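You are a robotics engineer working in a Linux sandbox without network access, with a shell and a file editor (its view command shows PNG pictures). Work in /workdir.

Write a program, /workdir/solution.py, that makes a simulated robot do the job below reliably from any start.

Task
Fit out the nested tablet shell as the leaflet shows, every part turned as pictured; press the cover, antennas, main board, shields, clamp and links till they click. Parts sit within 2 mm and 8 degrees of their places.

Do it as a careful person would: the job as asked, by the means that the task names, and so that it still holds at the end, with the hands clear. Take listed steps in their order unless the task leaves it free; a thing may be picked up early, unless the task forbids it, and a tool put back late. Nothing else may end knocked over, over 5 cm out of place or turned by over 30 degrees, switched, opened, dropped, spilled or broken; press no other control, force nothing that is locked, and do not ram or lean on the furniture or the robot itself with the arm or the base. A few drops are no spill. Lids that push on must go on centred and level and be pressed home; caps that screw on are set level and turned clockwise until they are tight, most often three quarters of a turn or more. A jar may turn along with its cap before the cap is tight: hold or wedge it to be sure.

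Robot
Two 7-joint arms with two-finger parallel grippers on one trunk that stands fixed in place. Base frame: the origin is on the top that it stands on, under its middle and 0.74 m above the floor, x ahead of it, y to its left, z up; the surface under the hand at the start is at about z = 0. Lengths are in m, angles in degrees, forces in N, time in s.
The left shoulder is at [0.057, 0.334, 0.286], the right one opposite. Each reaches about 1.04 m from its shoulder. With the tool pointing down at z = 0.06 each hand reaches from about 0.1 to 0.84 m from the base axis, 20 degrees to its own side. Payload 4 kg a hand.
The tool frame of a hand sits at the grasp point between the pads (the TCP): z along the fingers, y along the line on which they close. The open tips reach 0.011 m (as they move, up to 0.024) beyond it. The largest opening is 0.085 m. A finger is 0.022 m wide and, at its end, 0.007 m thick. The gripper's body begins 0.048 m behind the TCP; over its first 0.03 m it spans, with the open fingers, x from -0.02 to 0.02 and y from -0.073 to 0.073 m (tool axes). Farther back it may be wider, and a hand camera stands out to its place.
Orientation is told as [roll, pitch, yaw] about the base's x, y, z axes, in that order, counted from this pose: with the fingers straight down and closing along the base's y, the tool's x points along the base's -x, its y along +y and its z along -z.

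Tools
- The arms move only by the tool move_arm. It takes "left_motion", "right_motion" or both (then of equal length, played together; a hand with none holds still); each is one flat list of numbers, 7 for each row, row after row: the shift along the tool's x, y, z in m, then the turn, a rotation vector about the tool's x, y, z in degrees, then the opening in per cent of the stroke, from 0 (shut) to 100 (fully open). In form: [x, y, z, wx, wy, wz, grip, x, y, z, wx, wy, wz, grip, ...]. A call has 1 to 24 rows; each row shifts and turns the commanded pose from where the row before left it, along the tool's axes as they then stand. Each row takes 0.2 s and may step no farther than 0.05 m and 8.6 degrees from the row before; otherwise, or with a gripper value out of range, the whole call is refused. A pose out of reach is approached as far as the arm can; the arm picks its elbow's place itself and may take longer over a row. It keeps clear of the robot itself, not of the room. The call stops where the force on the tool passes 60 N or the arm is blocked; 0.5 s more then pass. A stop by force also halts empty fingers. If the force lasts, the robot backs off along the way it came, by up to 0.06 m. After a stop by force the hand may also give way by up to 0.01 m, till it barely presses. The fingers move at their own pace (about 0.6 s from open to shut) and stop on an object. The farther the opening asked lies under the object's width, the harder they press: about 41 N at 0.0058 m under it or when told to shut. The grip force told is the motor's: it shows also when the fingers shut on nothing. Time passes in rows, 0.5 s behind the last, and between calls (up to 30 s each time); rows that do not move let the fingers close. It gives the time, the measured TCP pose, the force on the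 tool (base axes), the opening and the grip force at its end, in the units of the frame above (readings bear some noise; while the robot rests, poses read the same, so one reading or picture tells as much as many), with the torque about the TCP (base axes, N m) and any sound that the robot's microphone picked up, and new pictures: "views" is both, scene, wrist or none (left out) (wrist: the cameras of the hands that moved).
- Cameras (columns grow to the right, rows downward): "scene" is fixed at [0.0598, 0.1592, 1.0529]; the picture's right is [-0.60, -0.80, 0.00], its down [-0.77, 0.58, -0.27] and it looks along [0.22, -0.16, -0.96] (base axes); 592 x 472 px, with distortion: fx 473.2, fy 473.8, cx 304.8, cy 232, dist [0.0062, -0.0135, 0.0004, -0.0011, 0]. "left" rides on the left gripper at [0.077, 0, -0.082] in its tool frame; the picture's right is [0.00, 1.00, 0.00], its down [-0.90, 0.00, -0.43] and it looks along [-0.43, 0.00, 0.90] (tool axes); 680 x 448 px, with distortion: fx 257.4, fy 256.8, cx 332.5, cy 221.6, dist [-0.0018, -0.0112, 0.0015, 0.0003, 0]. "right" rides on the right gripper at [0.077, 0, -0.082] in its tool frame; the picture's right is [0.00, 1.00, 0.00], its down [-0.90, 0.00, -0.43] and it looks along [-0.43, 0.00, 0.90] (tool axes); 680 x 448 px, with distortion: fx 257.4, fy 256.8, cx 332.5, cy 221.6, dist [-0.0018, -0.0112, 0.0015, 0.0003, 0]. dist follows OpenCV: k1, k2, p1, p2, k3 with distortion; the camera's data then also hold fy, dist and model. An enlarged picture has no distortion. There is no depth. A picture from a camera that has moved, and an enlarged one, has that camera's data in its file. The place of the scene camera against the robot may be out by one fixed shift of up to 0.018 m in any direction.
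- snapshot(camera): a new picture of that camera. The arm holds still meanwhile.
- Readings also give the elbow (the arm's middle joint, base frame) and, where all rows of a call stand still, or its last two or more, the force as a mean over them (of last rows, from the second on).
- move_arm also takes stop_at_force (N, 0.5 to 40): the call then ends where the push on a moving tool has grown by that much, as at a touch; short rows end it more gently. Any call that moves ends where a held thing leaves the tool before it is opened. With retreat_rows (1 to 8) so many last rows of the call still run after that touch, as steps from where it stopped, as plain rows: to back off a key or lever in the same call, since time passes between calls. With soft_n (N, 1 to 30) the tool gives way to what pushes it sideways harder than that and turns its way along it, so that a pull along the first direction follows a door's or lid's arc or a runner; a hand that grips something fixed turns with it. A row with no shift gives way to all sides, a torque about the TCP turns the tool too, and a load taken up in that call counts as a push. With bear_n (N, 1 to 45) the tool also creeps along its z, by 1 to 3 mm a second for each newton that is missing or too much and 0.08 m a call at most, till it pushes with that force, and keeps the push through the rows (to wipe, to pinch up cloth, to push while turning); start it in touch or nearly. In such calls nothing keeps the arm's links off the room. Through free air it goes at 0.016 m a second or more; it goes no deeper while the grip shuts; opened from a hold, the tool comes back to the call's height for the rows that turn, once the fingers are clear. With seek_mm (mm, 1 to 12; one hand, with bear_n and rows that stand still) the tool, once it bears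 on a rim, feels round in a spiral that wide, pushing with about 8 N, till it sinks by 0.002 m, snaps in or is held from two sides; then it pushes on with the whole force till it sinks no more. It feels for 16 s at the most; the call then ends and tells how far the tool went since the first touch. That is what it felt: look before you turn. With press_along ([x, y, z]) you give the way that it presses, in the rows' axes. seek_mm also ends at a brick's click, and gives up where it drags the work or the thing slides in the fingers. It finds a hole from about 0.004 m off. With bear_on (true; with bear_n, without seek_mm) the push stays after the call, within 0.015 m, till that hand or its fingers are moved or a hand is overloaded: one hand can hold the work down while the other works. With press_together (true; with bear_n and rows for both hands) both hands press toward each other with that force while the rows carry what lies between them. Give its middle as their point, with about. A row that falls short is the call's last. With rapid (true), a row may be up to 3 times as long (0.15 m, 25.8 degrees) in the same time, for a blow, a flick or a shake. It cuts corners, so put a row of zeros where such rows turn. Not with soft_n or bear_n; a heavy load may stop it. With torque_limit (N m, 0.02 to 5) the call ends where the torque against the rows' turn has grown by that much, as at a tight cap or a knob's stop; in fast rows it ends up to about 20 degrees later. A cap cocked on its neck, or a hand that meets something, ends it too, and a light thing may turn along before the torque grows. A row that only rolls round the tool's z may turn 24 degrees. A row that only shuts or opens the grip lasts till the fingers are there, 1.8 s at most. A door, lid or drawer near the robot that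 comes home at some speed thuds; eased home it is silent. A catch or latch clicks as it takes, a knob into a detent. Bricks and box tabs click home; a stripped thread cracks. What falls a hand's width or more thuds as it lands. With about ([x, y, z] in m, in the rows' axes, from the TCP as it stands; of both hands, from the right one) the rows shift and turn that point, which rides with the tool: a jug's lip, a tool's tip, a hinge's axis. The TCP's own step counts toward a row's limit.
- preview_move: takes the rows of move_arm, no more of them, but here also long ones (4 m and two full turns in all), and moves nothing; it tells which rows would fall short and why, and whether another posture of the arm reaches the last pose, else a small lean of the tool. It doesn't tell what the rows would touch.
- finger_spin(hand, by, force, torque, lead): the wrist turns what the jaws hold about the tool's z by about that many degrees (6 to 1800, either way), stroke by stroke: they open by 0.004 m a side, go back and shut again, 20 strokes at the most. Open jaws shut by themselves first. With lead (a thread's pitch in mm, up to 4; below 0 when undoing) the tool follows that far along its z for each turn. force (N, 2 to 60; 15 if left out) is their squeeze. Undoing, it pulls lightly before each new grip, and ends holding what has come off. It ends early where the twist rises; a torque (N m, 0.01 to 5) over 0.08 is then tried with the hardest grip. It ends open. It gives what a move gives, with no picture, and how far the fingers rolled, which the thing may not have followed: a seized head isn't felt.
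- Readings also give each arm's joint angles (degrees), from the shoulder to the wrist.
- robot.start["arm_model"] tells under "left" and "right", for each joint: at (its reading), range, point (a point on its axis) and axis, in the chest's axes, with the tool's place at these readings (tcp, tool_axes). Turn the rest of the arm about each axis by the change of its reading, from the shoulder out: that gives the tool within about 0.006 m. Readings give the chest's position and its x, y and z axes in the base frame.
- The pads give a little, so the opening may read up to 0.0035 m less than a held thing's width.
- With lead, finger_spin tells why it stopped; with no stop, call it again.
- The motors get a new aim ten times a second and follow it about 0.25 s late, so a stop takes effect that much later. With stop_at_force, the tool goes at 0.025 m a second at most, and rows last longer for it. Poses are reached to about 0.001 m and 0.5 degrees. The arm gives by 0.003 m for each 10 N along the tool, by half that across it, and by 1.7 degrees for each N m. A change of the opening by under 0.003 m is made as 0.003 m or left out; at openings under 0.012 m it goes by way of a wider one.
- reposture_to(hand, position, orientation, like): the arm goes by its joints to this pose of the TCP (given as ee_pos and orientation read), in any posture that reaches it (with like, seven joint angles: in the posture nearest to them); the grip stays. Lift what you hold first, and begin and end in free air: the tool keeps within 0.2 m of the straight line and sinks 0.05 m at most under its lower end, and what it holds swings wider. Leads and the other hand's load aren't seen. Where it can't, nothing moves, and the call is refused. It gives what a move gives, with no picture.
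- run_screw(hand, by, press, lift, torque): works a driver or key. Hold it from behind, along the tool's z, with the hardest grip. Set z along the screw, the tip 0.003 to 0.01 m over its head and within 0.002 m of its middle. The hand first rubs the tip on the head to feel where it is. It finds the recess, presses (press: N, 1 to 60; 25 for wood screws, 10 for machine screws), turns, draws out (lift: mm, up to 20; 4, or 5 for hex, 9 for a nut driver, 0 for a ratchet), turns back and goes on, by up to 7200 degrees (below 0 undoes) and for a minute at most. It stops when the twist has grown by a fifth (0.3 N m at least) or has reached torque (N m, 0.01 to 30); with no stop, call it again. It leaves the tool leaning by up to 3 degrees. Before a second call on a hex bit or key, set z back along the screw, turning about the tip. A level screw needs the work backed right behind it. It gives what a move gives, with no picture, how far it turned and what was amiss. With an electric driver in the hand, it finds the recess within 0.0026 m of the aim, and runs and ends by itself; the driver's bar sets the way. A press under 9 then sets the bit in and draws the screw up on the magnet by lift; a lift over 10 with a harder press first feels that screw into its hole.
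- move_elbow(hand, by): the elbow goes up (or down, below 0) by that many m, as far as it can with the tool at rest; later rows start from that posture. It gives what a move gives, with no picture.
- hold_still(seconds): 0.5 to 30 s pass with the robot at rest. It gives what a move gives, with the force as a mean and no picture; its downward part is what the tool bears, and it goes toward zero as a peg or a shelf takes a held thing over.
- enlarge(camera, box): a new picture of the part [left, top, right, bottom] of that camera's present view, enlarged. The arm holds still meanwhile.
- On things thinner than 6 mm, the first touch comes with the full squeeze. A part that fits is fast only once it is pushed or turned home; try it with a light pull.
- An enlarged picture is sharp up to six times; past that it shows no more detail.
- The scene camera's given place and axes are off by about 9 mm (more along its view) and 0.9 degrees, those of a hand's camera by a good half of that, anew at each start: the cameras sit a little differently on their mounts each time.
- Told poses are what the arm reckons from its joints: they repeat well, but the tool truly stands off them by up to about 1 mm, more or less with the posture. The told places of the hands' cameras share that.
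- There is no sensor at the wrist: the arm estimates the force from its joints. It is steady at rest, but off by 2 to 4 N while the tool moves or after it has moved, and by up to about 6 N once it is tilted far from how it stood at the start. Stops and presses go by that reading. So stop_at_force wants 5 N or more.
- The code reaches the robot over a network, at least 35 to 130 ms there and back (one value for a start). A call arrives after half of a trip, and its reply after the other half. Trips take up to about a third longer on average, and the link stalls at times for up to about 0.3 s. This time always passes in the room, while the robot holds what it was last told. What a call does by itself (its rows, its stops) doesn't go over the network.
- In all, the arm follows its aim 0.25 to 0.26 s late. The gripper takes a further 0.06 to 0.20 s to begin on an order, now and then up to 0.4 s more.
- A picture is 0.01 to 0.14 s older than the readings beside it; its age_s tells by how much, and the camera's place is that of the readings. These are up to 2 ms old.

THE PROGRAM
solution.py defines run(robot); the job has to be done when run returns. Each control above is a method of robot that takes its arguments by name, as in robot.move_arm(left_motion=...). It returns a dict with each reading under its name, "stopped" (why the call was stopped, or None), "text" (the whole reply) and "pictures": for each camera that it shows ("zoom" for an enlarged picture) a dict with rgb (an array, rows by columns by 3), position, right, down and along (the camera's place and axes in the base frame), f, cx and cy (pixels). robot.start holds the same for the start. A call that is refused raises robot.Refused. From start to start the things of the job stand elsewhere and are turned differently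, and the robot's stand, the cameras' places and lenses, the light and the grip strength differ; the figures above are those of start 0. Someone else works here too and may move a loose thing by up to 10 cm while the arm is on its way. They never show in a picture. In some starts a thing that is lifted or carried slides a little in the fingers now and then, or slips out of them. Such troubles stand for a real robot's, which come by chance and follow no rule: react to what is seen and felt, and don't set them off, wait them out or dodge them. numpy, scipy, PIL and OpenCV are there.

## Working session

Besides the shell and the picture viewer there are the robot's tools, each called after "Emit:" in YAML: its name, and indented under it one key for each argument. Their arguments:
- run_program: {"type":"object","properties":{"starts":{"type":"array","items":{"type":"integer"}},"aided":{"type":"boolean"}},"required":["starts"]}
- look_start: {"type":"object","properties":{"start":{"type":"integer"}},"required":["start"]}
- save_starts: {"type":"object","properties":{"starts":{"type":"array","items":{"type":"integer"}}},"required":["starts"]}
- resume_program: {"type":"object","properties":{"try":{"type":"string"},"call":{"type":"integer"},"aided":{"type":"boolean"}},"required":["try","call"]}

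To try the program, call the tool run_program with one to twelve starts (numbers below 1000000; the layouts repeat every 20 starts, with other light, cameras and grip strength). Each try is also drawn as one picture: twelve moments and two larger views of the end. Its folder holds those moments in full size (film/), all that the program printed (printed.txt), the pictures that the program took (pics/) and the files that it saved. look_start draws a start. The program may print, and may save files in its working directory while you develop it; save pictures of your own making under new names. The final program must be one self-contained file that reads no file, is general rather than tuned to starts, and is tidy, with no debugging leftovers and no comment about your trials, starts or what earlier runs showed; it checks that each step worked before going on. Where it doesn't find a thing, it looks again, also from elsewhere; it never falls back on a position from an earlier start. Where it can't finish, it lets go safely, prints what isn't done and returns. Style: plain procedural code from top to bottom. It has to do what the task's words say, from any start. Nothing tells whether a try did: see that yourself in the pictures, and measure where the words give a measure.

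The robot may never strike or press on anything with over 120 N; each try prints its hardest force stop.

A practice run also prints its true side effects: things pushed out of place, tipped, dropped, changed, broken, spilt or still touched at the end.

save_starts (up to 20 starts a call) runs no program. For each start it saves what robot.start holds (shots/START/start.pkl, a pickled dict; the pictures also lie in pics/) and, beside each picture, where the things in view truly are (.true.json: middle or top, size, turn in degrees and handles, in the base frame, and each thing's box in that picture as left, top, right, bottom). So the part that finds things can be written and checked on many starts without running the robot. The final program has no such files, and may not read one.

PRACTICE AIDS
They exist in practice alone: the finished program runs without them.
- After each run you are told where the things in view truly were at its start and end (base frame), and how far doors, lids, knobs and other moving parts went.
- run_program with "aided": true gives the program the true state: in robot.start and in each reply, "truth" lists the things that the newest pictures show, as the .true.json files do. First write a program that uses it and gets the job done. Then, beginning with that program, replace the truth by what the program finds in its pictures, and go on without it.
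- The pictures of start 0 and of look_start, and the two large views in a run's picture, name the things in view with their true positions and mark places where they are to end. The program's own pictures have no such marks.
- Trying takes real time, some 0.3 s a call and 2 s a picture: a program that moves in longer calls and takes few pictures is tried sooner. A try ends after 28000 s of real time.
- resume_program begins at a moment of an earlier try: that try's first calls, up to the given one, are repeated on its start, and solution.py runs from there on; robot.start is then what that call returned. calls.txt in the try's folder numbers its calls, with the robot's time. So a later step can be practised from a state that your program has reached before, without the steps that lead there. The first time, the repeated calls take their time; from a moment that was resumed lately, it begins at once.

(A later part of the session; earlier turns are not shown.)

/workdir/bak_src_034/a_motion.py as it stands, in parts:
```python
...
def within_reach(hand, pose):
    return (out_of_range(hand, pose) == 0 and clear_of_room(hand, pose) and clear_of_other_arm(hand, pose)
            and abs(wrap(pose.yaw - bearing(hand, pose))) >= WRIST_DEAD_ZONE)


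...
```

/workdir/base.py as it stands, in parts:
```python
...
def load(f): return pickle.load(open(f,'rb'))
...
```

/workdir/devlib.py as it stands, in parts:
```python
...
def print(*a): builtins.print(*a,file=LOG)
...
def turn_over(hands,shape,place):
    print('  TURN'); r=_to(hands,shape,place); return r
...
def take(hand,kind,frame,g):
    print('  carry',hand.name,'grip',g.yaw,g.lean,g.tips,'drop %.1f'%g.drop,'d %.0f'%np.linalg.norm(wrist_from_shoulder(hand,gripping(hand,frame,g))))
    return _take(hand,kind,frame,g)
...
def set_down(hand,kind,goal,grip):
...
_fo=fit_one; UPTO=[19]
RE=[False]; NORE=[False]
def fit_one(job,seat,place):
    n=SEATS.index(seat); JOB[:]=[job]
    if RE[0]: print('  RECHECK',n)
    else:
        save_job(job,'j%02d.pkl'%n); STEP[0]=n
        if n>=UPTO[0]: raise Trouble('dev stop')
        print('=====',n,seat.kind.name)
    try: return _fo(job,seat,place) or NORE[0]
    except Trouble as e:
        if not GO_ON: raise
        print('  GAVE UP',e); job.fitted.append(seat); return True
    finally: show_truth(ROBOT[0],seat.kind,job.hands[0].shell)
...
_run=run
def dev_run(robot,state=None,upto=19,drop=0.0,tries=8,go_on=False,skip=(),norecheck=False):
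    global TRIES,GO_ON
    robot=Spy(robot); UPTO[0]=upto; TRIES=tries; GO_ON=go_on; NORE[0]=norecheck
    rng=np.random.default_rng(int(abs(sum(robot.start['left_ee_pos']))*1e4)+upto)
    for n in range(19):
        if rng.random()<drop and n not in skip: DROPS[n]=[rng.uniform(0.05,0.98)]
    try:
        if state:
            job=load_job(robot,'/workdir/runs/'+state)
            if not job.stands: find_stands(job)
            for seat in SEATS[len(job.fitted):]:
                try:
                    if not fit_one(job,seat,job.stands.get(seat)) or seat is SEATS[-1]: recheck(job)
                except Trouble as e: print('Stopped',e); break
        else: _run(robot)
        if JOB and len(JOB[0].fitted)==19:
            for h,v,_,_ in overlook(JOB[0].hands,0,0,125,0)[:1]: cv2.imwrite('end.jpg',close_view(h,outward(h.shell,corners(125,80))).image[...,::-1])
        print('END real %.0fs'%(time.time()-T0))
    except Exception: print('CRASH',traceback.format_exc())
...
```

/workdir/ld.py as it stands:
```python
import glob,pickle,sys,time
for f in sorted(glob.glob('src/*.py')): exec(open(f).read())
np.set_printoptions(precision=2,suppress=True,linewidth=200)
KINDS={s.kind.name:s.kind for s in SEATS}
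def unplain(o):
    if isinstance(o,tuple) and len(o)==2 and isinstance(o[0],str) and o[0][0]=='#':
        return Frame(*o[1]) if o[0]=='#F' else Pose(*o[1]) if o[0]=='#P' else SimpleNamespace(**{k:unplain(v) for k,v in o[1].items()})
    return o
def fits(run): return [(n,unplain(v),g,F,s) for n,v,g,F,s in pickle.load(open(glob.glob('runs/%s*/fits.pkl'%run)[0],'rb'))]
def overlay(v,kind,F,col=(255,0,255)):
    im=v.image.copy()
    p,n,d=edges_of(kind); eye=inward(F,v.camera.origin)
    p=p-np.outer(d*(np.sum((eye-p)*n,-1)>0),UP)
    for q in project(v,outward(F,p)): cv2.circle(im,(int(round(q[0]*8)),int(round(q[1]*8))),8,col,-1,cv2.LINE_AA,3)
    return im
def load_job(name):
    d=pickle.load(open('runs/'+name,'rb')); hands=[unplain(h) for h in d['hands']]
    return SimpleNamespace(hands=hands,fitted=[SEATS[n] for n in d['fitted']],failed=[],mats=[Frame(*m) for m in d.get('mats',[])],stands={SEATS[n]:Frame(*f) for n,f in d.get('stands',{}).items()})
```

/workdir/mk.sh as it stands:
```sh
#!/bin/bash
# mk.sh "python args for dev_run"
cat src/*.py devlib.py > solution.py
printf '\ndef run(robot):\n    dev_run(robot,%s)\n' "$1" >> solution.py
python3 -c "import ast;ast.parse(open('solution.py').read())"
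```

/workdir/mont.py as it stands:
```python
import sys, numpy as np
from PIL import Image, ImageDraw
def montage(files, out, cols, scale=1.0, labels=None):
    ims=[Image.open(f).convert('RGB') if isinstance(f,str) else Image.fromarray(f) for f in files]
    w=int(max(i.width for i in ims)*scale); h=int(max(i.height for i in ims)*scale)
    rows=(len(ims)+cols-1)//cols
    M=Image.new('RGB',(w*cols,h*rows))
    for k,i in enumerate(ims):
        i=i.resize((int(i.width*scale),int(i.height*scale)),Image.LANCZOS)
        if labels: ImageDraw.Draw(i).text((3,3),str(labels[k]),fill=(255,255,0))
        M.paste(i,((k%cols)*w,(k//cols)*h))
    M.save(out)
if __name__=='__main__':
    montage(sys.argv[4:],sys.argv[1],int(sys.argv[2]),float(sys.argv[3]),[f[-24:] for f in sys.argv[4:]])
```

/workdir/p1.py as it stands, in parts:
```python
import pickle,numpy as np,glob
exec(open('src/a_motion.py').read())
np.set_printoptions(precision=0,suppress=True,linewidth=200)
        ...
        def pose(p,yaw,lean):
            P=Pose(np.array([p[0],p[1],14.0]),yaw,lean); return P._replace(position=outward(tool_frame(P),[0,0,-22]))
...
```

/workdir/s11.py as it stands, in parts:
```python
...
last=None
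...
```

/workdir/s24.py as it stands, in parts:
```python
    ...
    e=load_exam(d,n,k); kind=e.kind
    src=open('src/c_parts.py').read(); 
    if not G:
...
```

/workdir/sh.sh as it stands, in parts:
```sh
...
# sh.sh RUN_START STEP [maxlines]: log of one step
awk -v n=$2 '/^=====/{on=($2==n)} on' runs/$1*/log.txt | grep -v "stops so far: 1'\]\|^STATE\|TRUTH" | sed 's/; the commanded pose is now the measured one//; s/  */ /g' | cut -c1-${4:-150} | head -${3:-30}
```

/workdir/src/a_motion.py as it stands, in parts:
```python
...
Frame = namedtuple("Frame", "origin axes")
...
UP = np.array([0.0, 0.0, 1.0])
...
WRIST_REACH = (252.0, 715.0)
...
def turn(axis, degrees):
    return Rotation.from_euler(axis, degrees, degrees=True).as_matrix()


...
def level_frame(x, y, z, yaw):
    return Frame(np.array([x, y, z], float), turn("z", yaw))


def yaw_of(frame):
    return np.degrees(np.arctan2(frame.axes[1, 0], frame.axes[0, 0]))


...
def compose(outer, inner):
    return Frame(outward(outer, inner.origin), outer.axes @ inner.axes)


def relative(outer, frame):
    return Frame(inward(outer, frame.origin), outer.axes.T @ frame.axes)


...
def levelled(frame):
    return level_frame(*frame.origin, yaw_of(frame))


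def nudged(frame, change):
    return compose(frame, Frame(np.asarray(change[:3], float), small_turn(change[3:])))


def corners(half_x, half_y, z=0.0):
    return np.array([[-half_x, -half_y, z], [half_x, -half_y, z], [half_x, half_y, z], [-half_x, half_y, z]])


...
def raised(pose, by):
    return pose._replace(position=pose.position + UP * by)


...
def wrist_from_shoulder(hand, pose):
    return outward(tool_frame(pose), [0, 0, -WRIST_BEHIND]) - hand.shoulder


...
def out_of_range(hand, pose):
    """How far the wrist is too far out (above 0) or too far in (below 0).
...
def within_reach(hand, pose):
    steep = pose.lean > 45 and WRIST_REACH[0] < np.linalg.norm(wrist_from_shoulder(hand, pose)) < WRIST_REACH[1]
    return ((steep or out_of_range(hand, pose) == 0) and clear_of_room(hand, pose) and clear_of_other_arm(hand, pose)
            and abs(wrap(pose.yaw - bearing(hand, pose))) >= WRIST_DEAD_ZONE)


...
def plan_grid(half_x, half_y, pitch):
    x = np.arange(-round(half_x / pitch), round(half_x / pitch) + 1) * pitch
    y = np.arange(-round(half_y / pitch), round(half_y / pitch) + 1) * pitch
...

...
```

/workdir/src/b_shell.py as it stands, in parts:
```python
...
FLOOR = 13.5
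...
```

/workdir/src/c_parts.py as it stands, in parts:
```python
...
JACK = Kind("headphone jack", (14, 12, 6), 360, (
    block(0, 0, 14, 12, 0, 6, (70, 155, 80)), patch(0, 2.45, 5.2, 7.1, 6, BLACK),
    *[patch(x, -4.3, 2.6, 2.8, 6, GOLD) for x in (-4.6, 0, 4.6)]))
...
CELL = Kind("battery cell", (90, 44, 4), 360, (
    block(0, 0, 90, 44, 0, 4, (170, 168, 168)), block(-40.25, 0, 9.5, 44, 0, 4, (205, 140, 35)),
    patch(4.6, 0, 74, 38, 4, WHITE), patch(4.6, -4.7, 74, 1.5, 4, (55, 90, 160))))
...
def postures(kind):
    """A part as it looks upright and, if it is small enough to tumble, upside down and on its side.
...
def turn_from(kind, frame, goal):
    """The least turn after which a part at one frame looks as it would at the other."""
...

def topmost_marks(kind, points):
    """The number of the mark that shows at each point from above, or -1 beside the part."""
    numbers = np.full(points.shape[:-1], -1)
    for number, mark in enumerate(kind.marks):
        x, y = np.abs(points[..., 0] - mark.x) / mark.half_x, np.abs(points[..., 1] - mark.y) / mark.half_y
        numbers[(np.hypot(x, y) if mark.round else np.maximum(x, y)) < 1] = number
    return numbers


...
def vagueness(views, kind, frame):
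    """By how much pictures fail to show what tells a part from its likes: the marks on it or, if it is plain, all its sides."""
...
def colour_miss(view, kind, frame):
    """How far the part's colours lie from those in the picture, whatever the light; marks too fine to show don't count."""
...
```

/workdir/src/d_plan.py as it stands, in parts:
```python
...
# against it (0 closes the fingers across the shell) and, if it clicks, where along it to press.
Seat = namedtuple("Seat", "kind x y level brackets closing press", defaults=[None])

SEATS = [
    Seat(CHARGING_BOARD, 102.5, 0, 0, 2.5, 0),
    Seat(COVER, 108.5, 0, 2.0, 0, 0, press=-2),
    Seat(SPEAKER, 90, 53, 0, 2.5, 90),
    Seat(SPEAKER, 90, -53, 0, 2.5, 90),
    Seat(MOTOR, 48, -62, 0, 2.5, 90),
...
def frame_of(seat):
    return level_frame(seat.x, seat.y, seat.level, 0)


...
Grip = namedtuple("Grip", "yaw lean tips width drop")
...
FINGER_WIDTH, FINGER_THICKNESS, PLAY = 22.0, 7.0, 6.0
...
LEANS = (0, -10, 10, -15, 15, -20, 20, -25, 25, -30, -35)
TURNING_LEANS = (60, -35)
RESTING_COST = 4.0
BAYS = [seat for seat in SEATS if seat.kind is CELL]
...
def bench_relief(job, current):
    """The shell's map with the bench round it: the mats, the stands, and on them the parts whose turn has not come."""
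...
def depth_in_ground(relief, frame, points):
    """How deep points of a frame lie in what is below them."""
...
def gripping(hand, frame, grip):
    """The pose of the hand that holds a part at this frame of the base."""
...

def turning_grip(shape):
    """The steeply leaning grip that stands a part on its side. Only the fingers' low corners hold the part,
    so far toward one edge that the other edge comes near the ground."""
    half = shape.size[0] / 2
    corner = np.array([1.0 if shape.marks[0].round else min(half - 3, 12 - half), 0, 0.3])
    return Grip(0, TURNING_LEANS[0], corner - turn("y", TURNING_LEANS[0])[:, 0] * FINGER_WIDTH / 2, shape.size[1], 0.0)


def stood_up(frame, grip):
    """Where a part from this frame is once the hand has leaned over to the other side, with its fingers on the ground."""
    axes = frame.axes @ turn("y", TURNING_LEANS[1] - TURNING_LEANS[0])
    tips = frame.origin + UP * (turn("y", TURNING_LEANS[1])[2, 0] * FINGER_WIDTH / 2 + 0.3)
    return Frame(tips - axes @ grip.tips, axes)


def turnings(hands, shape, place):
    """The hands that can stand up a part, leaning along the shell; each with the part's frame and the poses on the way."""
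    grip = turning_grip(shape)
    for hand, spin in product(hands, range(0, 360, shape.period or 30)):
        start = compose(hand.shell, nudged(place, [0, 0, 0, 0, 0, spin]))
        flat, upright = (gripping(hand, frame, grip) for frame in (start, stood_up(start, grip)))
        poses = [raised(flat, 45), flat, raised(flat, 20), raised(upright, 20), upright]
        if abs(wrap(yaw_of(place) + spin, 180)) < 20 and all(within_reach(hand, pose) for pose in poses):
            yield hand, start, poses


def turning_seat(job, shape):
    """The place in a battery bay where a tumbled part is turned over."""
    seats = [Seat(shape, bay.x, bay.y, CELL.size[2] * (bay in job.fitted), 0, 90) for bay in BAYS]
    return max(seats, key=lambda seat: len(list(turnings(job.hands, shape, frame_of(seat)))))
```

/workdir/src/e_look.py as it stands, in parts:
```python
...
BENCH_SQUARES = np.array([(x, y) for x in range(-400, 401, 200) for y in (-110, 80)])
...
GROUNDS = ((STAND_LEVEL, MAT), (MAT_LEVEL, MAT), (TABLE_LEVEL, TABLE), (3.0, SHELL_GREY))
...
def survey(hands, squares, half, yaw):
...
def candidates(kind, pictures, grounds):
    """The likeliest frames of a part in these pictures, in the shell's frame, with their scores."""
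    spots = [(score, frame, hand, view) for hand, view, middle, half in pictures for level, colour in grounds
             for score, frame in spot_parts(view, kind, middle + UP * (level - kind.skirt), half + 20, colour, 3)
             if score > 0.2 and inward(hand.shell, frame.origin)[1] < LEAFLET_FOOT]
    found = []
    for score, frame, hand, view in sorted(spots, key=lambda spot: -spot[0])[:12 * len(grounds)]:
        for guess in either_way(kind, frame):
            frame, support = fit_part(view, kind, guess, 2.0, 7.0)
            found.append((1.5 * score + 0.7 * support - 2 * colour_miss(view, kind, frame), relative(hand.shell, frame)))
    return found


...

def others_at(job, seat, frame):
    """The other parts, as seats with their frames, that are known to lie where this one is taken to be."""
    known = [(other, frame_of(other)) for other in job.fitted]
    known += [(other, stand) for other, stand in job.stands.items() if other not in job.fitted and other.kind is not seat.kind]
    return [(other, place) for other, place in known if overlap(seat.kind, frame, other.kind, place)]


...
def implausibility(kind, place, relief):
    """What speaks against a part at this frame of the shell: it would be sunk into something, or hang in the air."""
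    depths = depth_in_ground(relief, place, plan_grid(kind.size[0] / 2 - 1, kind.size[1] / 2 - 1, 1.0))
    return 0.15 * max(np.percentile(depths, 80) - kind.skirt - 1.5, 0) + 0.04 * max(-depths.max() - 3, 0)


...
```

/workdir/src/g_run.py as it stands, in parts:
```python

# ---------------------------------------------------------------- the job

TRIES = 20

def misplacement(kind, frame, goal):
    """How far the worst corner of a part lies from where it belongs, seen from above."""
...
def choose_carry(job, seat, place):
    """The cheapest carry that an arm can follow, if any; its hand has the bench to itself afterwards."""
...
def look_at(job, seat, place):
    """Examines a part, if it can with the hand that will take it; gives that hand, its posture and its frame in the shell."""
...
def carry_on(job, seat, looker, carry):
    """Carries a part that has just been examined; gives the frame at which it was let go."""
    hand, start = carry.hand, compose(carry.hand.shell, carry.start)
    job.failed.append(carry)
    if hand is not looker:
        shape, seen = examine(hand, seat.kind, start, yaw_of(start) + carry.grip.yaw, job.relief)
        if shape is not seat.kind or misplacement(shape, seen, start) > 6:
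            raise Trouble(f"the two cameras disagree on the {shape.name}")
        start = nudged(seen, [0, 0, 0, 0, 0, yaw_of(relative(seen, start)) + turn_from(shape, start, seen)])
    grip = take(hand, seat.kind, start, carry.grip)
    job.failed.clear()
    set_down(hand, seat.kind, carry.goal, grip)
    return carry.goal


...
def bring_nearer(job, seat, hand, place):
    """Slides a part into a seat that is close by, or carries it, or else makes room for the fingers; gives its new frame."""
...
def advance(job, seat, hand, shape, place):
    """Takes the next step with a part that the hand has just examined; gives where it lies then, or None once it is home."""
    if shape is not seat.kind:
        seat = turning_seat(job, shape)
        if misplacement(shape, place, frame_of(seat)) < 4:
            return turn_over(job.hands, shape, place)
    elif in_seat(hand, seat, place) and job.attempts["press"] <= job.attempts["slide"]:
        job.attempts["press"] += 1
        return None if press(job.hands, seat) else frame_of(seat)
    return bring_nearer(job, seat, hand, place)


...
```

```bash
cd /workdir && python3 - <<'EOF'
def sub(f,a,b):
    s=open(f).read(); assert s.count(a)==1,(f,a,s.count(a)); open(f,'w').write(s.replace(a,b))
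def between(f,a,b,new):
    s=open(f).read(); i=s.index(a); j=s.index(b,i) if b else len(s); open(f,'w').write(s[:i]+new+s[j:])
sub('src/a_motion.py','''    steep = pose.lean > 45 and WRIST_REACH[0] < np.linalg.norm(wrist_from_shoulder(hand, pose)) < WRIST_REACH[1]
    return ((steep or out_of_range(hand, pose) == 0) and''','''    return (out_of_range(hand, pose) == 0 and''')
sub('src/c_parts.py','''def topmost_marks(kind, points):''','''def aligned(kind, frame, model):
    """Of the frames at which a part looks the same as at this one, the one that is turned most like the model."""
    return nudged(frame, [0, 0, 0, 0, 0, yaw_of(relative(frame, model)) + turn_from(kind, model, frame)])


def topmost_marks(kind, points):''')
sub('src/g_run.py','''        start = nudged(seen, [0, 0, 0, 0, 0, yaw_of(relative(seen, start)) + turn_from(shape, start, seen)])
''','''        start = aligned(shape, seen, start)
''')
sub('src/g_run.py','''            return turn_over(job.hands, shape, place)''','''            return turn_over(job.hands, shape, aligned(shape, levelled(place), frame_of(seat)))''')
sub('src/d_plan.py','''"kind x y level brackets closing press", defaults=[None])''','''"kind x y level brackets closing press yaw", defaults=[None, 0])''')
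sub('src/d_plan.py','''level_frame(seat.x, seat.y, seat.level, 0)''','''level_frame(seat.x, seat.y, seat.level, seat.yaw)''')
between('src/d_plan.py','def turnings',None,'''def turnings(hands, shape, place):
    """The hands that can stand up a part which lies at this frame of the shell; each with its frame and the poses on the way."""
    grip = turning_grip(shape)
    for hand, spin in product(hands, (0, 180)):
        start = compose(hand.shell, nudged(place, [0, 0, 0, 0, 0, spin]))
        flat, upright = (gripping(hand, frame, grip) for frame in (start, stood_up(start, grip)))
        poses = [raised(flat, 45), flat, raised(flat, 20), raised(upright, 20), upright]
        if all(within_reach(hand, pose) for pose in poses):
            yield hand, start, poses


def turning_seat(job, shape):
    """Where a tumbled part is turned over: in the near battery bay, lying so that an arm has some leeway for it."""
    bay = BAYS[1]
    seat = Seat(shape, bay.x, bay.y, CELL.size[2] * (bay in job.fitted), 0, 90)
    ways = {yaw: len(list(turnings(job.hands, shape, frame_of(seat._replace(yaw=yaw))))) for yaw in range(-45, 46, 5)}
    yaw = max((15, -15, 25, -25, 35, -35), key=lambda yaw: min(ways[yaw - 10], ways[yaw + 10], 1))
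    return seat._replace(yaw=yaw)
''')
EOF
cat > p5.py <<'EOF'
from ld import *
job=load_job('034_start119/j02.pkl'); shape=postures(JACK)[1]
for x,y in ((320,30),(270,80),(270,-220),(320,180),(320,230),(320,130),(270,130),(270,-20),(320,-20),(270,30),(270,180)):
    for h in job.hands: h.shell=level_frame(x,y,FLOOR,-90)
    s=turning_seat(job,shape); print(x,y,s.yaw,[y for y in range(-60,61,5) if list(turnings(job.hands,shape,frame_of(s._replace(yaw=y))))])
EOF
python3 p5.py; cat /tmp/bash_jobs.1000/48e35259a4ec/stderr; ls v/srch*
```

```text
320 30 35 [-60, -55, -50, -45, -40, -35, -30, -25, 25, 30, 35, 40, 45, 50, 55, 60]
270 80 -35 [-60, -55, -50, -45, -40, -35, -30, -25, 40, 45, 50, 55, 60]
270 -220 15 [0, 5, 10, 15, 20, 25, 30, 35, 40, 45, 50, 55, 60]
320 180 -15 [-60, -55, -50, -45, -40, -35, -30, -25, -20, -15, -10, -5]
320 230 -15 [-60, -55, -50, -45, -40, -35, -30, -25, -20, -15, -10, -5, 0, 5]
320 130 -25 [-60, -55, -50, -45, -40, -35, -30, -25, -20, -15, 60]
270 130 -35 [-60, -55, -50, -45, -40, -35, -30, -25, -20, 60]
270 -20 15 [-60, -55, -50, -45, -40, -35, -30, 30, 35, 40, 45, 50, 55, 60]
320 -20 35 [-60, -55, -50, -45, -40, -35, -30, -25, 20, 25, 30, 35, 40, 45, 50, 55, 60]
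270 30 15 [-60, -55, -50, -45, -40, -35, -30, 30, 35, 40, 45, 50, 55, 60]
270 180 -25 [-60, -55, -50, -45, -40, -35, -30, -25, -20, -15, -10]ls: cannot access 'v/srch*': No such file or directory
```

```bash
cd /workdir && python3 - <<'EOF'
def sub(f,a,b):
    s=open(f).read(); assert s.count(a)==1,(f,a,s.count(a)); open(f,'w').write(s.replace(a,b))
def between(f,a,b,new):
    s=open(f).read(); i=s.index(a); j=s.index(b,i) if b else len(s); open(f,'w').write(s[:i]+new+s[j:])
between('src/d_plan.py','def turning_seat',None,'''def turning_seat(job, shape):
    """Where a tumbled part is turned over: in the near battery bay, askew toward an arm that can lean there."""
    bay = BAYS[1]
    seats = [Seat(shape, bay.x, bay.y, CELL.size[2] * (bay in job.fitted), 0, 90, yaw=yaw) for yaw in (-38, 38)]
    return max(seats, key=lambda seat: any(turnings(job.hands, shape, frame_of(seat))))
''')
sub('devlib.py','''    try: return _fo(job,seat,place) or NORE[0]
''','''    try:
        if n in FLIP and not RE[0]:
            job.relief,job.failed,job.attempts=bench_relief(job,seat),[],Counter()
            hand,_,place=look_at(job,seat,place); shape=postures(seat.kind)[1]; ts=turning_seat(job,shape)
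            if seat.kind.size[0]>seat.kind.size[1]: place=nudged(place,[0,0,seat.kind.skirt*0,0,0,90])
            carry=choose_carry(job,ts,place); carry=carry._replace(start=carry.start)
            start=compose(carry.hand.shell,carry.start); set_down(carry.hand,shape,carry.goal,take(carry.hand,shape,start,carry.grip))
            place=turn_over(job.hands,shape,carry.goal); print('  PREFLIPPED')
        return _fo(job,seat,place) or NORE[0]
''')
sub('devlib.py','RE=[False];','FLIP=set(); RE=[False];')
sub('devlib.py','skip=(),norecheck=False):','skip=(),norecheck=False,flip=()):')
sub('devlib.py','NORE[0]=norecheck','NORE[0]=norecheck; FLIP.update(flip)')
EOF
grep -h "STATE j01" runs/034_start119/log.txt; ./mk.sh "'034_start119/j01.pkl',11,tries=8,go_on=True,norecheck=True,flip=(1,2,4,5,7,8,9)"; cat /tmp/bash_jobs.1000/48e35259a4ec/stderr; ls v/srch*
```

```text
STATE j01.pkl after call 153 real 719s cpu 145sls: cannot access 'v/srch*': No such file or directory
```

Emit:
resume_program:
  try: "034_start119"
  call: 153
  aided: true

```text
start 119: the program ran to its end; ended at 1528 s after 805 calls; force stops 0; side effects: tab front camera is still touched; picture: runs/036_start119/film.png
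truly, at the start (base frame, m): kitted charging board middle [0.378, -0.379, 0.015], turned 100.0 degrees; volume key block middle [0.241, -0.417, 0.016], turned 6.0 degrees; rear camera middle [0.185, 0.284, 0.016], turned -73.0 degrees; front camera middle [0.169, 0.366, 0.016], turned -87.0 degrees; battery cell middle [0.283, -0.261, 0.015], turned -78.0 degrees; speaker box middle [0.211, -0.248, 0.016], turned -77.0 degrees; battery cell middle [0.302, -0.384, 0.015], turned -82.0 degrees; speaker box middle [0.223, -0.306, 0.016], turned 12.0 degrees; port cover middle [0.23, -0.364, 0.015], turned -83.0 degrees; ribbon clamp middle [0.208, 0.413, 0.016], turned -83.0 degrees; main board middle [0.321, 0.3, 0.015], turned -77.0 degrees; large shield middle [0.336, 0.38, 0.012], turned 11.0 degrees; small shield middle [0.323, 0.447, 0.012], turned -82.0 degrees; antenna middle [0.236, 0.279, 0.016], turned -76.0 degrees; battery link middle [0.273, 0.373, 0.014], turned -75.0 degrees; antenna middle [0.223, 0.34, 0.016], turned 9.0 degrees
truly, at the end (base frame, m): kitted charging board middle [0.32, -0.072, 0.015], turned 90.0 degrees; vibration motor middle [0.287, 0.006, 0.022], turned -144.0 degrees; headphone jack middle [0.365, 0.499, 0.003], turned -81.0 degrees; volume key block middle [0.383, 0.046, 0.016], turned -90.0 degrees; battery cell middle [0.283, -0.261, 0.015], turned -78.0 degrees; speaker box middle [0.283, 0.004, 0.016], turned 52.0 degrees; battery cell middle [0.302, -0.384, 0.015], turned -82.0 degrees; speaker box middle [0.373, -0.059, 0.016], turned 90.0 degrees; port cover middle [0.32, -0.078, 0.018], turned -91.0 degrees; ribbon clamp middle [0.208, 0.413, 0.016], turned -83.0 degrees; main board middle [0.321, 0.3, 0.015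], turned -77.0 degrees; large shield middle [0.336, 0.38, 0.012], turned 11.0 degrees; small shield middle [0.323, 0.447, 0.012], turned -82.0 degrees; antenna middle [0.261, 0.092, 0.016], turned -89.0 degrees; battery link middle [0.273, 0.373, 0.014], turned -75.0 degrees; antenna middle [0.296, 0.018, 0.016], turned -42.0 degrees
```

```bash
cd /workdir; ls v/srch*; grep -v "stops so far: 1'\]\|^STATE\|TRUTH\|nudged\|shell \|hold \|conf#" runs/036_start119/log.txt | sed 's/; the commanded pose is now the measured one//; s/  */ /g' | cut -c1-150 | head -75
```

```text
v/srch_0.pkl
v/srch_1.pkl
===== 1 port cover
 exam#0 l sup 1.00/1 [394.1 -92.1] z 13.0 yaw -173 tilt 0.0 moved 0.1 | true [ 1. 0.3 -0.5] tilt 0
 carry right grip 270 -15 [-0. -4. 2.89] drop 0.5 d 256
 push [ 0.01 -0.03 -0.58] F [ 0.2 -1. 1.4]
 open 7.0 gap 12.0 sq 23.8 F [ 0.7 -0.6 1.3] t=274.5
 REST [ 19. -31. 0.] -38
 push [0.49 0.31 2.13] F [-2.5 0.4 5.6]
 open 18.0 gap 18.4 sq 0.0 F [-0.6 -0.5 1.3] t=290.5
 TURN
 carry left grip 0 60 [-2.5 0. 9.83] drop 0.0 d 429
 push [0.41 0.58 0.07] F [1. 0.8 1.3]
 open 25.0 gap 30.0 sq 22.6 F [0.5 1.3 2.2] t=309.9
 push [ 0.3 0.07 -0.17] F [1.3 2.2 0.6]
 open 36.0 gap 36.5 sq 0.0 F [0.5 2.1 0.1] t=319.1
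 stood#4 [(array([11.6, -1.2, 2.5]), 0)]
 hover left lean 0
 push [ 0.13 -0.37 0.3 ] F [ 0.8 2.3 -0.6]
 PREFLIPPED
 exam#5 l sup 0.96/2 [ 5.5 -19.3] z 13.0 yaw 139 tilt 0.0 moved 10.9 | true [0.7 0.4 0.5] tilt 0
 carry left grip 180 0 [-5.5 0. 1. ] drop 0.0 d 398
 push [ 0.13 -0.26 0.1 ] F [ 0.7 2.1 -0.2]
 open 25.0 gap 30.4 sq 22.1 F [0.5 2.1 2.2] t=344.1
 push [ 0.23 -0.06 3.2 ] F [-2.1 4.1 5.5]
 open 36.0 gap 36.5 sq 0.0 F [-0.3 2. -1. ] t=356.1
 exam#8 l sup 0.98/1 [109.4 -0.9] z 16.8 yaw -1 tilt 0.0 moved 1.3 | true [1. 0.2 0.7] tilt 0
 INSEAT [-0.02 0.2 1.06] -1.1 tilt 0.1
 hover left lean 0
 push [ 0.43 -0.63 4.7 ] F [0.6 1.8 7.1]
 push [ 0.71 -0.75 7.3 ] F [-0.7 3.3 13.1]
 ## 264 move_arm t=374 ['heard: snap']
 push [ 0.75 -1.07 9.5 ] F [-1.5 4.5 18.3]
 HOME
===== 2 speaker
 exam#9 l sup 1.00/1 [ 277.2 -110.1] z 13.0 yaw -167 tilt 0.0 moved 1.3 | true [ 0.4 -0.5 0. ] tilt 0
 carry left grip 270 0 [0. 0. 2.] drop 0.0 d 605
 push [-0.22 -0.14 -0.32] F [ 0.3 2.6 -1. ]
 open 15.0 gap 19.9 sq 21.7 F [ 0.3 2.5 -0.8] t=392.3
 REST [ 19. -31. 0.] -38
 SLID 11 3.25 sup0 0.56 sup 0.69 gap 19.9
 push [0.13 0.32 1.3 ] F [0.7 2.6 2.9]
 open 26.0 gap 26.0 sq 0.1 F [1.3 2.1 0. ] t=411.5
 TURN
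 carry left grip 0 60 [-3.5 0. 9.83] drop 0.0 d 428
 push [-0.11 -0.03 0.17] F [ 0.8 2. -0.1]
 open 25.0 gap 30.0 sq 21.9 F [0.4 2.3 1.6] t=423.5
 push [ 0.7 -0.53 0.23] F [ 1.6 2.4 -0.7]
 open 36.0 gap 35.9 sq 0.1 F [ 1.2 2.3 -0.6] t=432.5
 stood#13 [(array([ 0.8, -1.2, 10.5]), 90), (array([-297.2, -142.3, 2.5]), 0)]
 hover left lean 0
 push [ 0.16 -0.12 -0.2 ] F [0. 2.5 0.3]
 PREFLIPPED
 exam#14 l sup 0.81/177 NONE [ 15.3 -23.5] z 22.4 yaw 142 tilt 0.6 moved 3.8 | true [-9.1 -7.7 -9.4] tilt 180
the speaker is not there; looking elsewhere
 over#0 left at 14 -27 z 114
 exam#15 l sup 0.93/176 NONE [0.1 6.9] z -4.0 yaw 90 tilt 2.4 moved 9.3 | true [-39.3 -23.1 17. ] tilt 180
the speaker is not there; looking elsewhere
 exam#16 l sup 0.93/177 NONE [-48.4 -97.6] z 23.9 yaw 78 tilt 41.1 moved 14.6 | true [ 64.3 -72.9 -10.1] tilt 180
the speaker is not there; looking elsewhere
 over#1 left at -56 -97 z 133
 over#2 left at 84 -97 z 133
 over#3 left at 84 43 z 133
 over#4 left at -56 43 z 133
 exam#17 l sup 0.95/177 NONE [130.7 71.3] z -1.6 yaw -180 tilt 0.5 moved 5.1 | true [-104.4 107.3 14.6] tilt 180
the speaker is not there; looking elsewhere
 exam#18 l sup 0.96/167 NONE [-19. -61.9] z 11.7 yaw 90 tilt 26.2 moved 25.4 | true [ 29.7 -40.6 1.6] tilt 180
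the speaker is not there; looking elsewhere
 exam#19 l sup 0.96/176 NONE [ 46.2 -69.7] z 5.8 yaw 88 tilt 12.3 moved 20.7 | true [37. 22.7 7.3] tilt 180
the speaker is not there; looking elsewhere
 exam#20 l sup 0.98/168 NONE [-66.4 -61.6] z 31.1 yaw 90 tilt 42.3 moved 23.0 | true [ 31.3 -89.3 -17.3] tilt 180
the speaker is not there; looking elsewhere
 over#5 left at -400 -110 z 230
 over#6 left at -400 80 z 190
 elbow reposture_to left [5.2, 15.1, 40.3, 59.3, -10.6, 108.3, 30.6] -> [-19.0, 14.5, 2.7, 57.5, -0.6, 108.2, 21.5] t=670 
 over#7 right at -200 -110 z 190
 over#8 right at -200 80 z 190
```

```bash
cd /workdir && grep "=====\|stood\|PREFL\|TURN\|GAVE\|HOME\|exam#\|trying\|DRAG" runs/036_start119/log.txt | sed 's/  */ /g' | cut -c1-130 | awk '/=====/{c=0} c++<9' | sed -n '18,200p'; python3 mont.py v/t.png 2 0.9 runs/036_start119/rec004.jpg runs/036_start119/rec013.jpg runs/036_start119/rec014.jpg >/dev/null
```

```text
===== 3 speaker
 exam#24 l sup 0.70/129 NONE [ 284.3 -102.8] z -15.0 yaw -167 tilt 2.2 moved 10.1 | true [155.2 194.5 28. ] tilt 0
 exam#25 l sup 0.94/148 NONE [ 281.4 -185.2] z -13.0 yaw 100 tilt 26.6 moved 26.6 | true [150.2 259.8 26.3] tilt 180
 exam#26 l sup 0.97/177 NONE [119.3 13.1] z 17.9 yaw -179 tilt 12.4 moved 18.8 | true [39.3 29.3 -4.8] tilt 0
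 exam#27 l sup 0.88/141 NONE [209.3 24.1] z -13.6 yaw -170 tilt 24.6 moved 15.4 | true [ 28.3 120.3 26.9] tilt 0
 exam#28 r sup 0.65/101 NONE [424.5 62. ] z -18.1 yaw -170 tilt 10.5 moved 20.9 | true [ -9.1 333.6 31.2] tilt 0
 exam#29 r sup 0.27/90 NONE [ 102.2 -270.5] z 44.8 yaw -165 tilt 11.9 moved 16.8 | true [237.9 80.2 -31.7] tilt 180
 exam#30 r sup 0.78/110 NONE [-233.6 10.7] z 47.9 yaw 175 tilt 41.3 moved 28.8 | true [ -45.2 -254.6 -34.2] tilt 180
 exam#31 r sup 0.71/95 NONE [407.3 58.8] z 8.0 yaw -170 tilt 6.3 moved 4.3 | true [ -6.1 317.3 5. ] tilt 0
===== 4 motor
 exam#32 l sup 0.99/1 [ 314.8 -150. ] z 13.0 yaw 90 tilt 0.0 moved 0.7 | true [0.2 0.3 0.5] tilt 0
 TURN
 GAVE UP the fingers do not get down beside the motor
===== 5 headphone jack
 exam#36 l sup 0.94/1 [ 378.1 -140.2] z 13.0 yaw -78 tilt 0.0 moved 0.5 | true [0.2 0.5 0. ] tilt 0
 GAVE UP the left hand did not get through (something holds it back)
===== 6 volume keys
 exam#39 r sup 0.94/1 [447.5 -79.3] z 13.0 yaw 96 tilt 0.0 moved 1.3 | true [0. 0.1 0. ] tilt 0
 exam#42 r sup 0.95/1 [-15.6 62.7] z 13.0 yaw -0 tilt 0.0 moved 0.5 | true [ 0.1 -0. 0. ] tilt 0
 HOME
===== 7 front camera
 exam#43 l sup 1.00/1 [-336.4 -149.7] z 13.0 yaw 93 tilt 0.0 moved 1.8 | true [0.5 0. 0. ] tilt 0
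 GAVE UP the left hand did not get through (something holds it back)
===== 8 rear camera
 exam#46 r sup 1.00/1 [-253.7 -135.7] z 13.0 yaw 107 tilt 0.0 moved 0.4 | true [0.7 0. 0. ] tilt 0
 GAVE UP the right hand did not get through (something holds it back)
===== 9 antenna
 exam#49 r sup 1.00/1 [-309.9 -97.5] z 13.0 yaw 99 tilt 0.0 moved 0.2 | true [ 0.4 -0.2 0.5] tilt 0
 GAVE UP the right hand did not get through (something holds it back)
===== 10 antenna
 exam#52 r sup 1.00/1 [-249.6 -83.8] z 13.0 yaw -166 tilt 0.0 moved 0.4 | true [-0.2 -0.9 0.5] tilt 0
 exam#55 r sup 1.00/1 [-62.1 -59.2] z 15.1 yaw 0 tilt 0.0 moved 0.2 | true [ 0.1 -0.4 0.4] tilt 0
 HOME
```

View /workdir/runs/036_start119/rec014.jpg

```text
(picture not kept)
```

```bash
cd /workdir && python3 - <<'EOF'
def sub(f,a,b):
    s=open(f).read(); assert s.count(a)==1,(f,a,s.count(a)); open(f,'w').write(s.replace(a,b))
def between(f,a,b,new):
    s=open(f).read(); i=s.index(a); j=s.index(b,i) if b else len(s); open(f,'w').write(s[:i]+new+s[j:])
sub('src/d_plan.py','TURNING_LEANS = (60, -35)','TURNING_LEAN = 66.0')
between('src/d_plan.py','def turning_grip','def turnings','''def turning_grip(shape):
    """The steeply leaning grip that stands a part on its side. Only the fingers' low corners hold the part,
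    so far toward one edge that the other edge will come down to the ground with the fingers' other corners."""
    half, tip_edge = shape.size[0] / 2, turn("y", TURNING_LEAN)[:, 0] * FINGER_WIDTH
    corner = np.array([0.8 if shape.marks[0].round else min(half - 1.8, tip_edge[0] - half + 0.5), 0, 0.3])
    return Grip(0, TURNING_LEAN, corner - tip_edge / 2, shape.size[1], 0.0)


def stood_up(frame, grip):
    """Where a part from this frame is once the hand has leaned over by a quarter turn, with its fingers on the ground."""
    axes = frame.axes @ turn("y", -90)
    tips = frame.origin + UP * np.cos(np.radians(TURNING_LEAN)) * FINGER_WIDTH / 2
    return Frame(tips - axes @ grip.tips, axes)


''')
sub('src/g_run.py','''        seat = turning_seat(job, shape)
        if misplacement(shape, place, frame_of(seat)) < 4:
            return turn_over(job.hands, shape, aligned(shape, levelled(place), frame_of(seat)))
    elif in_seat''','''        bay = turning_seat(job, shape)
        if misplacement(shape, place, frame_of(bay)) > 4:
            place = bring_nearer(job, bay, hand, place)
        if misplacement(shape, place, frame_of(bay)) > 4:
            return place
        return turn_over(job.hands, shape, aligned(shape, levelled(place), frame_of(bay)))
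    if in_seat''')
EOF
python3 p5.py | cut -c1-100; cat > s27.py <<'EOF'
from ld import *
R=[r for f in glob.glob('v/srch_*.pkl') for r in pickle.load(open(f,'rb'))]
def rank(r,w):
    F=r['found']; kind=SEATS[r['n']].kind
    if not len(F): return None,0
    pn,score,support,col,clar,ground=F[:,:6].T; z=F[:,8]
    S=w(pn,score,support,col,clar,ground,z)
    tried=[t[:2] for t in r['twins']]; k=0
    for i in np.argsort(-S):
        if all(np.linalg.norm(F[i,6:8]-t)>min(kind.size[:2])*0.7 for t in tried):
            k+=1; tried.append(F[i,6:8])
            if any(np.linalg.norm(F[i,6:8]-p[:2])<12 for p,t in r['T']): return k,S[i]
    return 99,0
W={
'A':lambda pn,score,support,col,clar,ground,z:1.5*score+0.7*np.where(pn>0,clar,support)-2*col-0.5*(ground>np.minimum(z+3.5,1))-0.2*pn,
'B':lambda pn,score,support,col,clar,ground,z:1.5*score+np.where(pn>0,1.5*clar-0.9,0.7*support)-2*col-0.5*(ground>np.minimum(z+3.5,1))-0.1*pn,
'C':lambda pn,score,support,col,clar,ground,z:1.5*score+0.7*support-2*np.maximum(0.6-clar,0)-2*col-0.5*(ground>np.minimum(z+3.5,1))-0.2*pn,
'D':lambda pn,score,support,col,clar,ground,z:1.5*score+0.7*support-3*np.maximum(0.7-clar,0)*(pn>0)-2*col-0.5*(ground>np.minimum(z+3.5,1))-0.2*pn,
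'U':lambda pn,score,support,col,clar,ground,z:1.5*score+0.7*support-2*col-0.5*(ground>np.minimum(z+3.5,1))-9*pn}
tot={k:[] for k in W}
for r in R:
    r['T']=[(p,t) for p,t in r['true'] if all(np.linalg.norm(p[:2]-w[:2])>10 for w in r['twins'])]
    if not r['T']:
        continue
    res={k:rank(r,w) for k,w in W.items()}
    for k in W: tot[k].append(res[k][0] or 99)
    if any(res[k][0]!=1 for k in 'ABCD'): print(r['d'][-4:-1],r['n'],SEATS[r['n']].kind.name[:8],'r%d'%r['rn'],[int(t) for p,t in r['T']],*['%s %s %.2f'%(k,*res[k]) for k in W])
for k in W: a=np.array(tot[k]); print(k,len(a),(a==1).sum(),(a<=2).sum(),(a<=4).sum())
EOF
python3 s27.py
```

```text
320 30 -38 [-60, -55, -50, -45, -40, -35, -30, -25, -20, -15, 25, 30, 35, 40, 45, 50, 55, 60]
270 80 -38 [-60, -55, -50, -45, -40, -35, -30, -25, 35, 40, 45, 50, 55, 60]
270 -220 38 [-10, -5, 0, 5, 10, 15, 20, 25, 35, 40, 45, 50, 55, 60]
320 180 -38 [-60, -55, -50, -45, -40, -35, -30, -25, -20, -15, -10, -5, 30, 35, 40, 60]
320 230 -38 [-60, -55, -50, -45, -40, -35, -30, -25, -20, -15, -10, -5, 0, 5]
320 130 -38 [-60, -55, -50, -45, -40, -35, -30, -25, -20, -15, -10, 30, 35, 40, 45, 50, 55, 60]
270 130 -38 [-60, -55, -50, -45, -40, -35, -30, -25, -20, -15, 35, 40, 45, 50, 55, 60]
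270 -20 -38 [-60, -55, -50, -45, -40, -35, -30, 25, 30, 35, 40, 45, 50, 55, 60]
320 -20 -38 [-60, -55, -50, -45, -40, -35, -30, -25, 15, 20, 25, 30, 35, 40, 45, 50, 55, 60]
270 30 -38 [-60, -55, -50, -45, -40, -35, -30, 30, 35, 40, 45, 50, 55, 60]
270 180 -38 [-60, -55, -50, -45, -40, -35, -30, -25, -20, -15, -10, -5]
104 2 speaker r0 [180] A 2 0.84 B 4 0.37 C 2 0.57 D 4 0.37 U 4 0.37
104 2 speaker r1 [180] A 2 0.95 B 1 0.75 C 1 0.90 D 1 0.90 U 8 0.33
104 2 speaker r2 [180] A 99 0.00 B 99 0.00 C 99 0.00 D 99 0.00 U 99 0.00
104 13 small sh r1 [3] A 2 0.84 B 2 0.84 C 2 0.83 D 2 0.84 U 2 0.84
110 7 front ca r2 [90] A 10 0.59 B 7 0.38 C 7 0.48 D 5 0.38 U 1 0.38
103 7 front ca r2 [90] A 1 0.80 B 2 0.44 C 1 0.69 D 3 0.34 U 2 0.02
103 12 large sh r0 [5] A 3 0.51 B 3 0.51 C 1 0.45 D 3 0.51 U 3 0.51
108 1 port cov r0 [12] A 2 1.25 B 2 1.25 C 1 1.25 D 2 1.25 U 2 1.25
108 14 ribbon c r2 [176] A 2 0.80 B 3 0.75 C 1 0.71 D 4 0.71 U 8 0.35
112 2 speaker r0 [148] A 2 0.81 B 4 0.34 C 2 0.47 D 4 0.34 U 4 0.34
112 2 speaker r1 [148] A 2 0.81 B 4 0.43 C 1 0.49 D 3 0.43 U 3 0.43
119 1 port cov r1 [180] A 7 0.95 B 7 0.95 C 2 0.79 D 7 0.95 U 7 0.95
119 1 port cov r2 [180] A 99 0.00 B 99 0.00 C 99 0.00 D 99 0.00 U 99 0.00
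A 122 110 117 118
B 122 110 113 118
C 122 115 119 119
D 122 110 112 118
U 122 101 106 116
```

```bash
cd /workdir && python3 - <<'EOF'
def sub(f,a,b):
    s=open(f).read(); assert s.count(a)==1,(f,a,s.count(a)); open(f,'w').write(s.replace(a,b))
def between(f,a,b,new):
    s=open(f).read(); i=s.index(a); j=s.index(b,i) if b else len(s); open(f,'w').write(s[:i]+new+s[j:])
sub('src/e_look.py','''            found.append((1.5 * score + 0.7 * support - 2 * colour_miss(view, kind, frame), relative(hand.shell, frame)))
''','''            flaws = colour_miss(view, kind, frame) + vagueness([view], kind, frame)
            found.append((1.5 * score + 0.7 * support - 2 * flaws, relative(hand.shell, frame)))
''')
between('src/e_look.py','def others_at','# ------','''def depths_under(kind, place, relief):
    """How deep the points of a part's foot would lie in what is known to be at this frame of the shell."""
    return depth_in_ground(relief, place, plan_grid(kind.size[0] / 2 - 1, kind.size[1] / 2 - 1, 1.0))


def search(job, seat, last):
    """Where a part may be, in any posture: close to where it was last, farther round that, and then anywhere on the bench.
    A match counts less where something else is known to lie."""
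    rounds = [(BENCH_SQUARES, 100, 270), (BENCH_SQUARES + [60, -60], 100, 90), (BENCH_SQUARES - [60, -60], 100, 180)]
    if last is not None:
        rounds[:0] = [([last[:2]], 60, 0), (last[:2] + corners(70, 70)[:, :2], 70, 90)]
    tried = [frame_of(other).origin for other in job.fitted if other.kind is seat.kind]
    for squares, half, yaw in rounds:
        pictures, found = survey(job.hands, squares, half, yaw), []
        for number, shape in enumerate(postures(seat.kind)):
            for score, frame in candidates(shape, pictures, GROUNDS[min(number, 1):]):
                taken = np.median(depths_under(shape, frame, job.relief)) > min(3.5, 1 - frame.origin[2])
                found.append((score - 0.2 * number - 0.5 * taken, frame))
        fresh = (frame for score, frame in sorted(found, key=lambda candidate: -candidate[0]) if score > 0.35
                 and all(np.linalg.norm((frame.origin - place)[:2]) > min(seat.kind.size[:2]) * 0.7 for place in tried))
        for frame in islice(fresh, 1 + min(len(squares), 3)):
            tried.append(frame.origin)
            yield frame


''')
sub('src/e_look.py','''    depths = depth_in_ground(relief, place, plan_grid(kind.size[0] / 2 - 1, kind.size[1] / 2 - 1, 1.0))
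    return 0.15''','''    depths = depths_under(kind, place, relief)
    return 0.15''')
sub('src/g_run.py','TRIES = 20','TRIES = 30')
EOF
cat s1.py; sed -n 36,48p runs/036_start119/log.txt >/dev/null; grep -h "STATE j01" runs/034_start1{03,01}/log.txt; ./mk.sh "'034_start119/j01.pkl',11,tries=5,go_on=False,norecheck=True,flip=(1,2,4,5,7,8,9)"
```

```text
from ld import *
KN={'kitted charging board':CHARGING_BOARD,'vibration motor':MOTOR,'headphone jack':JACK,'volume key block':KEYS,'rear camera':REAR_CAMERA,'front camera':FRONT_CAMERA,'battery cell':CELL,'speaker box':SPEAKER,'port cover':COVER,'ribbon clamp':CLAMP,'main board':MAIN_BOARD,'large shield':LARGE_SHIELD,'small shield':SMALL_SHIELD,'antenna':ANTENNA,'battery link':LINK}
if __name__=='__main__':
  for d in sorted(glob.glob('runs/%s*'%sys.argv[1])):
    j=pickle.load(open(d+'/j00.pkl','rb')); h=unplain(j['hands'][0])
    T=[t for f in sorted(glob.glob(d+'/over0[01].pkl')) for t in pickle.load(open(f,'rb'))['truth']]
    o=[]
    for n,s in enumerate(SEATS):
        if n not in j['stands']: o.append('%d:NONE'%n); continue
        F=compose(h.shell,Frame(*j['stands'][n]))
        e=min([np.linalg.norm(np.array(t['centre'][:2])*1000-F.origin[:2]) for t in T if KN.get(t['name']) is s.kind],default=-1)
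        o.append('%d:%.0f'%(n,e)+('(%.0f,%.0f)'%tuple(j['stands'][n][0][:2]) if e>6 or e<0 else ''))
    print(d,' '.join(o))
STATE j01.pkl after call 178 real 682s cpu 146s
STATE j01.pkl after call 160 real 725s cpu 147s
```

Emit:
resume_program:
  try: "034_start119"
  call: 153
  aided: true

```text
start 119: the program ran to its end; ended at 1058 s after 508 calls; force stops 0; side effects: none; picture: runs/037_start119/film.png
truly, at the start (base frame, m): kitted charging board middle [0.378, -0.379, 0.015], turned 100.0 degrees; volume key block middle [0.241, -0.417, 0.016], turned 6.0 degrees; rear camera middle [0.185, 0.284, 0.016], turned -73.0 degrees; front camera middle [0.169, 0.366, 0.016], turned -87.0 degrees; battery cell middle [0.283, -0.261, 0.015], turned -78.0 degrees; speaker box middle [0.211, -0.248, 0.016], turned -77.0 degrees; battery cell middle [0.302, -0.384, 0.015], turned -82.0 degrees; speaker box middle [0.223, -0.306, 0.016], turned 12.0 degrees; port cover middle [0.23, -0.364, 0.015], turned -83.0 degrees; ribbon clamp middle [0.208, 0.413, 0.016], turned -83.0 degrees; main board middle [0.321, 0.3, 0.015], turned -77.0 degrees; large shield middle [0.336, 0.38, 0.012], turned 11.0 degrees; small shield middle [0.323, 0.447, 0.012], turned -82.0 degrees; antenna middle [0.236, 0.279, 0.016], turned -76.0 degrees; battery link middle [0.273, 0.373, 0.014], turned -75.0 degrees; antenna middle [0.223, 0.34, 0.016], turned 9.0 degrees
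truly, at the end (base frame, m): kitted charging board middle [0.321, -0.072, 0.015], turned 90.0 degrees; vibration motor middle [0.171, -0.285, 0.016], turned -80.0 degrees; headphone jack middle [0.181, -0.348, 0.016], turned -168.0 degrees; volume key block middle [0.241, -0.417, 0.016], turned 6.0 degrees; rear camera middle [0.185, 0.284, 0.016], turned -73.0 degrees; front camera middle [0.169, 0.366, 0.016], turned -87.0 degrees; battery cell middle [0.283, -0.261, 0.015], turned -78.0 degrees; speaker box middle [0.286, 0.008, 0.016], turned 52.0 degrees; battery cell middle [0.302, -0.384, 0.015], turned -82.0 degrees; speaker box middle [0.373, -0.06, 0.016], turned 90.0 degrees; ribbon clamp middle [0.208, 0.413, 0.016], turned -83.0 degrees; main board middle [0.321, 0.3, 0.015], turned -77.0 degrees; large shield middle [0.336, 0.38, 0.012], turned 11.0 degrees; small shield middle [0.323, 0.447, 0.012], turned -82.0 degrees; antenna middle [0.236, 0.279, 0.016], turned -76.0 degrees; battery link middle [0.273, 0.373, 0.014], turned -75.0 degrees
```

```bash
cd /workdir && grep "=====\|stood\|PREFL\|TURN\|GAVE\|HOME\|exam#\|trying\|DRAG\|Stopp\|over#" runs/037_start119/log.txt | sed 's/  */ /g' | cut -c1-130 | head -40
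```

```text
===== 1 port cover
 exam#0 l sup 0.98/1 [394.2 -91.9] z 13.0 yaw -173 tilt 0.0 moved 0.1 | true [ 0.8 0.4 -0.5] tilt 0
 TURN
 stood#4 [(array([-0.3, -0.6, 6.5]), 90)]
 PREFLIPPED
 exam#5 l sup 0.86/59 [ 8.1 -25.8] z 13.0 yaw 142 tilt 0.0 moved 4.3 | true [ -4.8 -10.9 0.5] tilt 180
the fingers did not close on the port cover; trying again
 over#0 left at 3 -22 z 114
 exam#7 l sup 0.98/60 DOWN [ 18.6 -31.2] z 13.0 yaw 142 tilt 0.0 moved 1.1 | true [0.5 0.6 0.5] tilt 180
 TURN
 stood#9 [(array([-0.2, 0.4, 7. ]), 90)]
 exam#10 l sup 0.98/2 [ 18.3 -32.1] z 13.0 yaw 142 tilt 0.0 moved 8.6 | true [0.5 0.3 0.5] tilt 0
 exam#13 l sup 0.86/1 [108.2 -1.4] z 20.0 yaw 1 tilt 0.0 moved 1.5 | true [ 1.5 0.1 -2.5] tilt 0
 HOME
===== 2 speaker
 exam#14 l sup 1.00/1 [ 277.4 -110. ] z 13.0 yaw -167 tilt 0.0 moved 1.3 | true [ 0.3 -0.3 0. ] tilt 0
 TURN
 stood#18 [(array([ 0.1, 0.2, 10.5]), 90), (array([-298.1, -142.3, 2.5]), 0)]
 PREFLIPPED
 exam#19 l sup 0.84/177 NONE [ 17.8 -26.6] z 14.2 yaw 143 tilt 1.6 moved 4.6 | true [-7. -4.3 -1.2] tilt 180
 over#1 left at 13 -26 z 114
 over#2 left at -57 -96 z 133
 over#3 left at 83 -96 z 133
 over#4 left at 83 44 z 133
 over#5 left at -57 44 z 133
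 exam#20 l sup 0.93/177 NONE [98.7 52.4] z 13.4 yaw -179 tilt 13.7 moved 9.3 | true [-86.4 75.7 -0.4] tilt 180
 exam#21 l sup 0.96/177 NONE [ 87.8 -59. ] z 48.3 yaw 74 tilt 40.8 moved 3.0 | true [ 26.8 66.9 -34.6] tilt 180
 over#6 left at -400 -110 z 230
 over#7 left at -400 80 z 190
 over#8 right at -200 -110 z 190
 over#9 right at -200 80 z 190
 over#10 right at 0 -110 z 190
 over#11 right at 0 80 z 190
 over#12 left at 200 -110 z 190
 over#13 left at 200 80 z 190
 over#14 left at 400 -110 z 190
 over#15 right at 400 80 z 190
 exam#22 l sup 1.00/1 [336.2 -97.9] z 13.0 yaw 102 tilt 0.0 moved 1.1 | true [-0. 0.5 0. ] tilt 0
 exam#25 l sup 0.98/1 [91. 52.9] z 13.0 yaw -0 tilt 0.0 moved 1.0 | true [0.2 0.7 0. ] tilt 0
 HOME
```

```bash
cd /workdir && python3 mont.py v/t.png 1 0.8 runs/037_start119/rec005.jpg runs/037_start119/rec019.jpg >/dev/null
```

```text
(no output)
```

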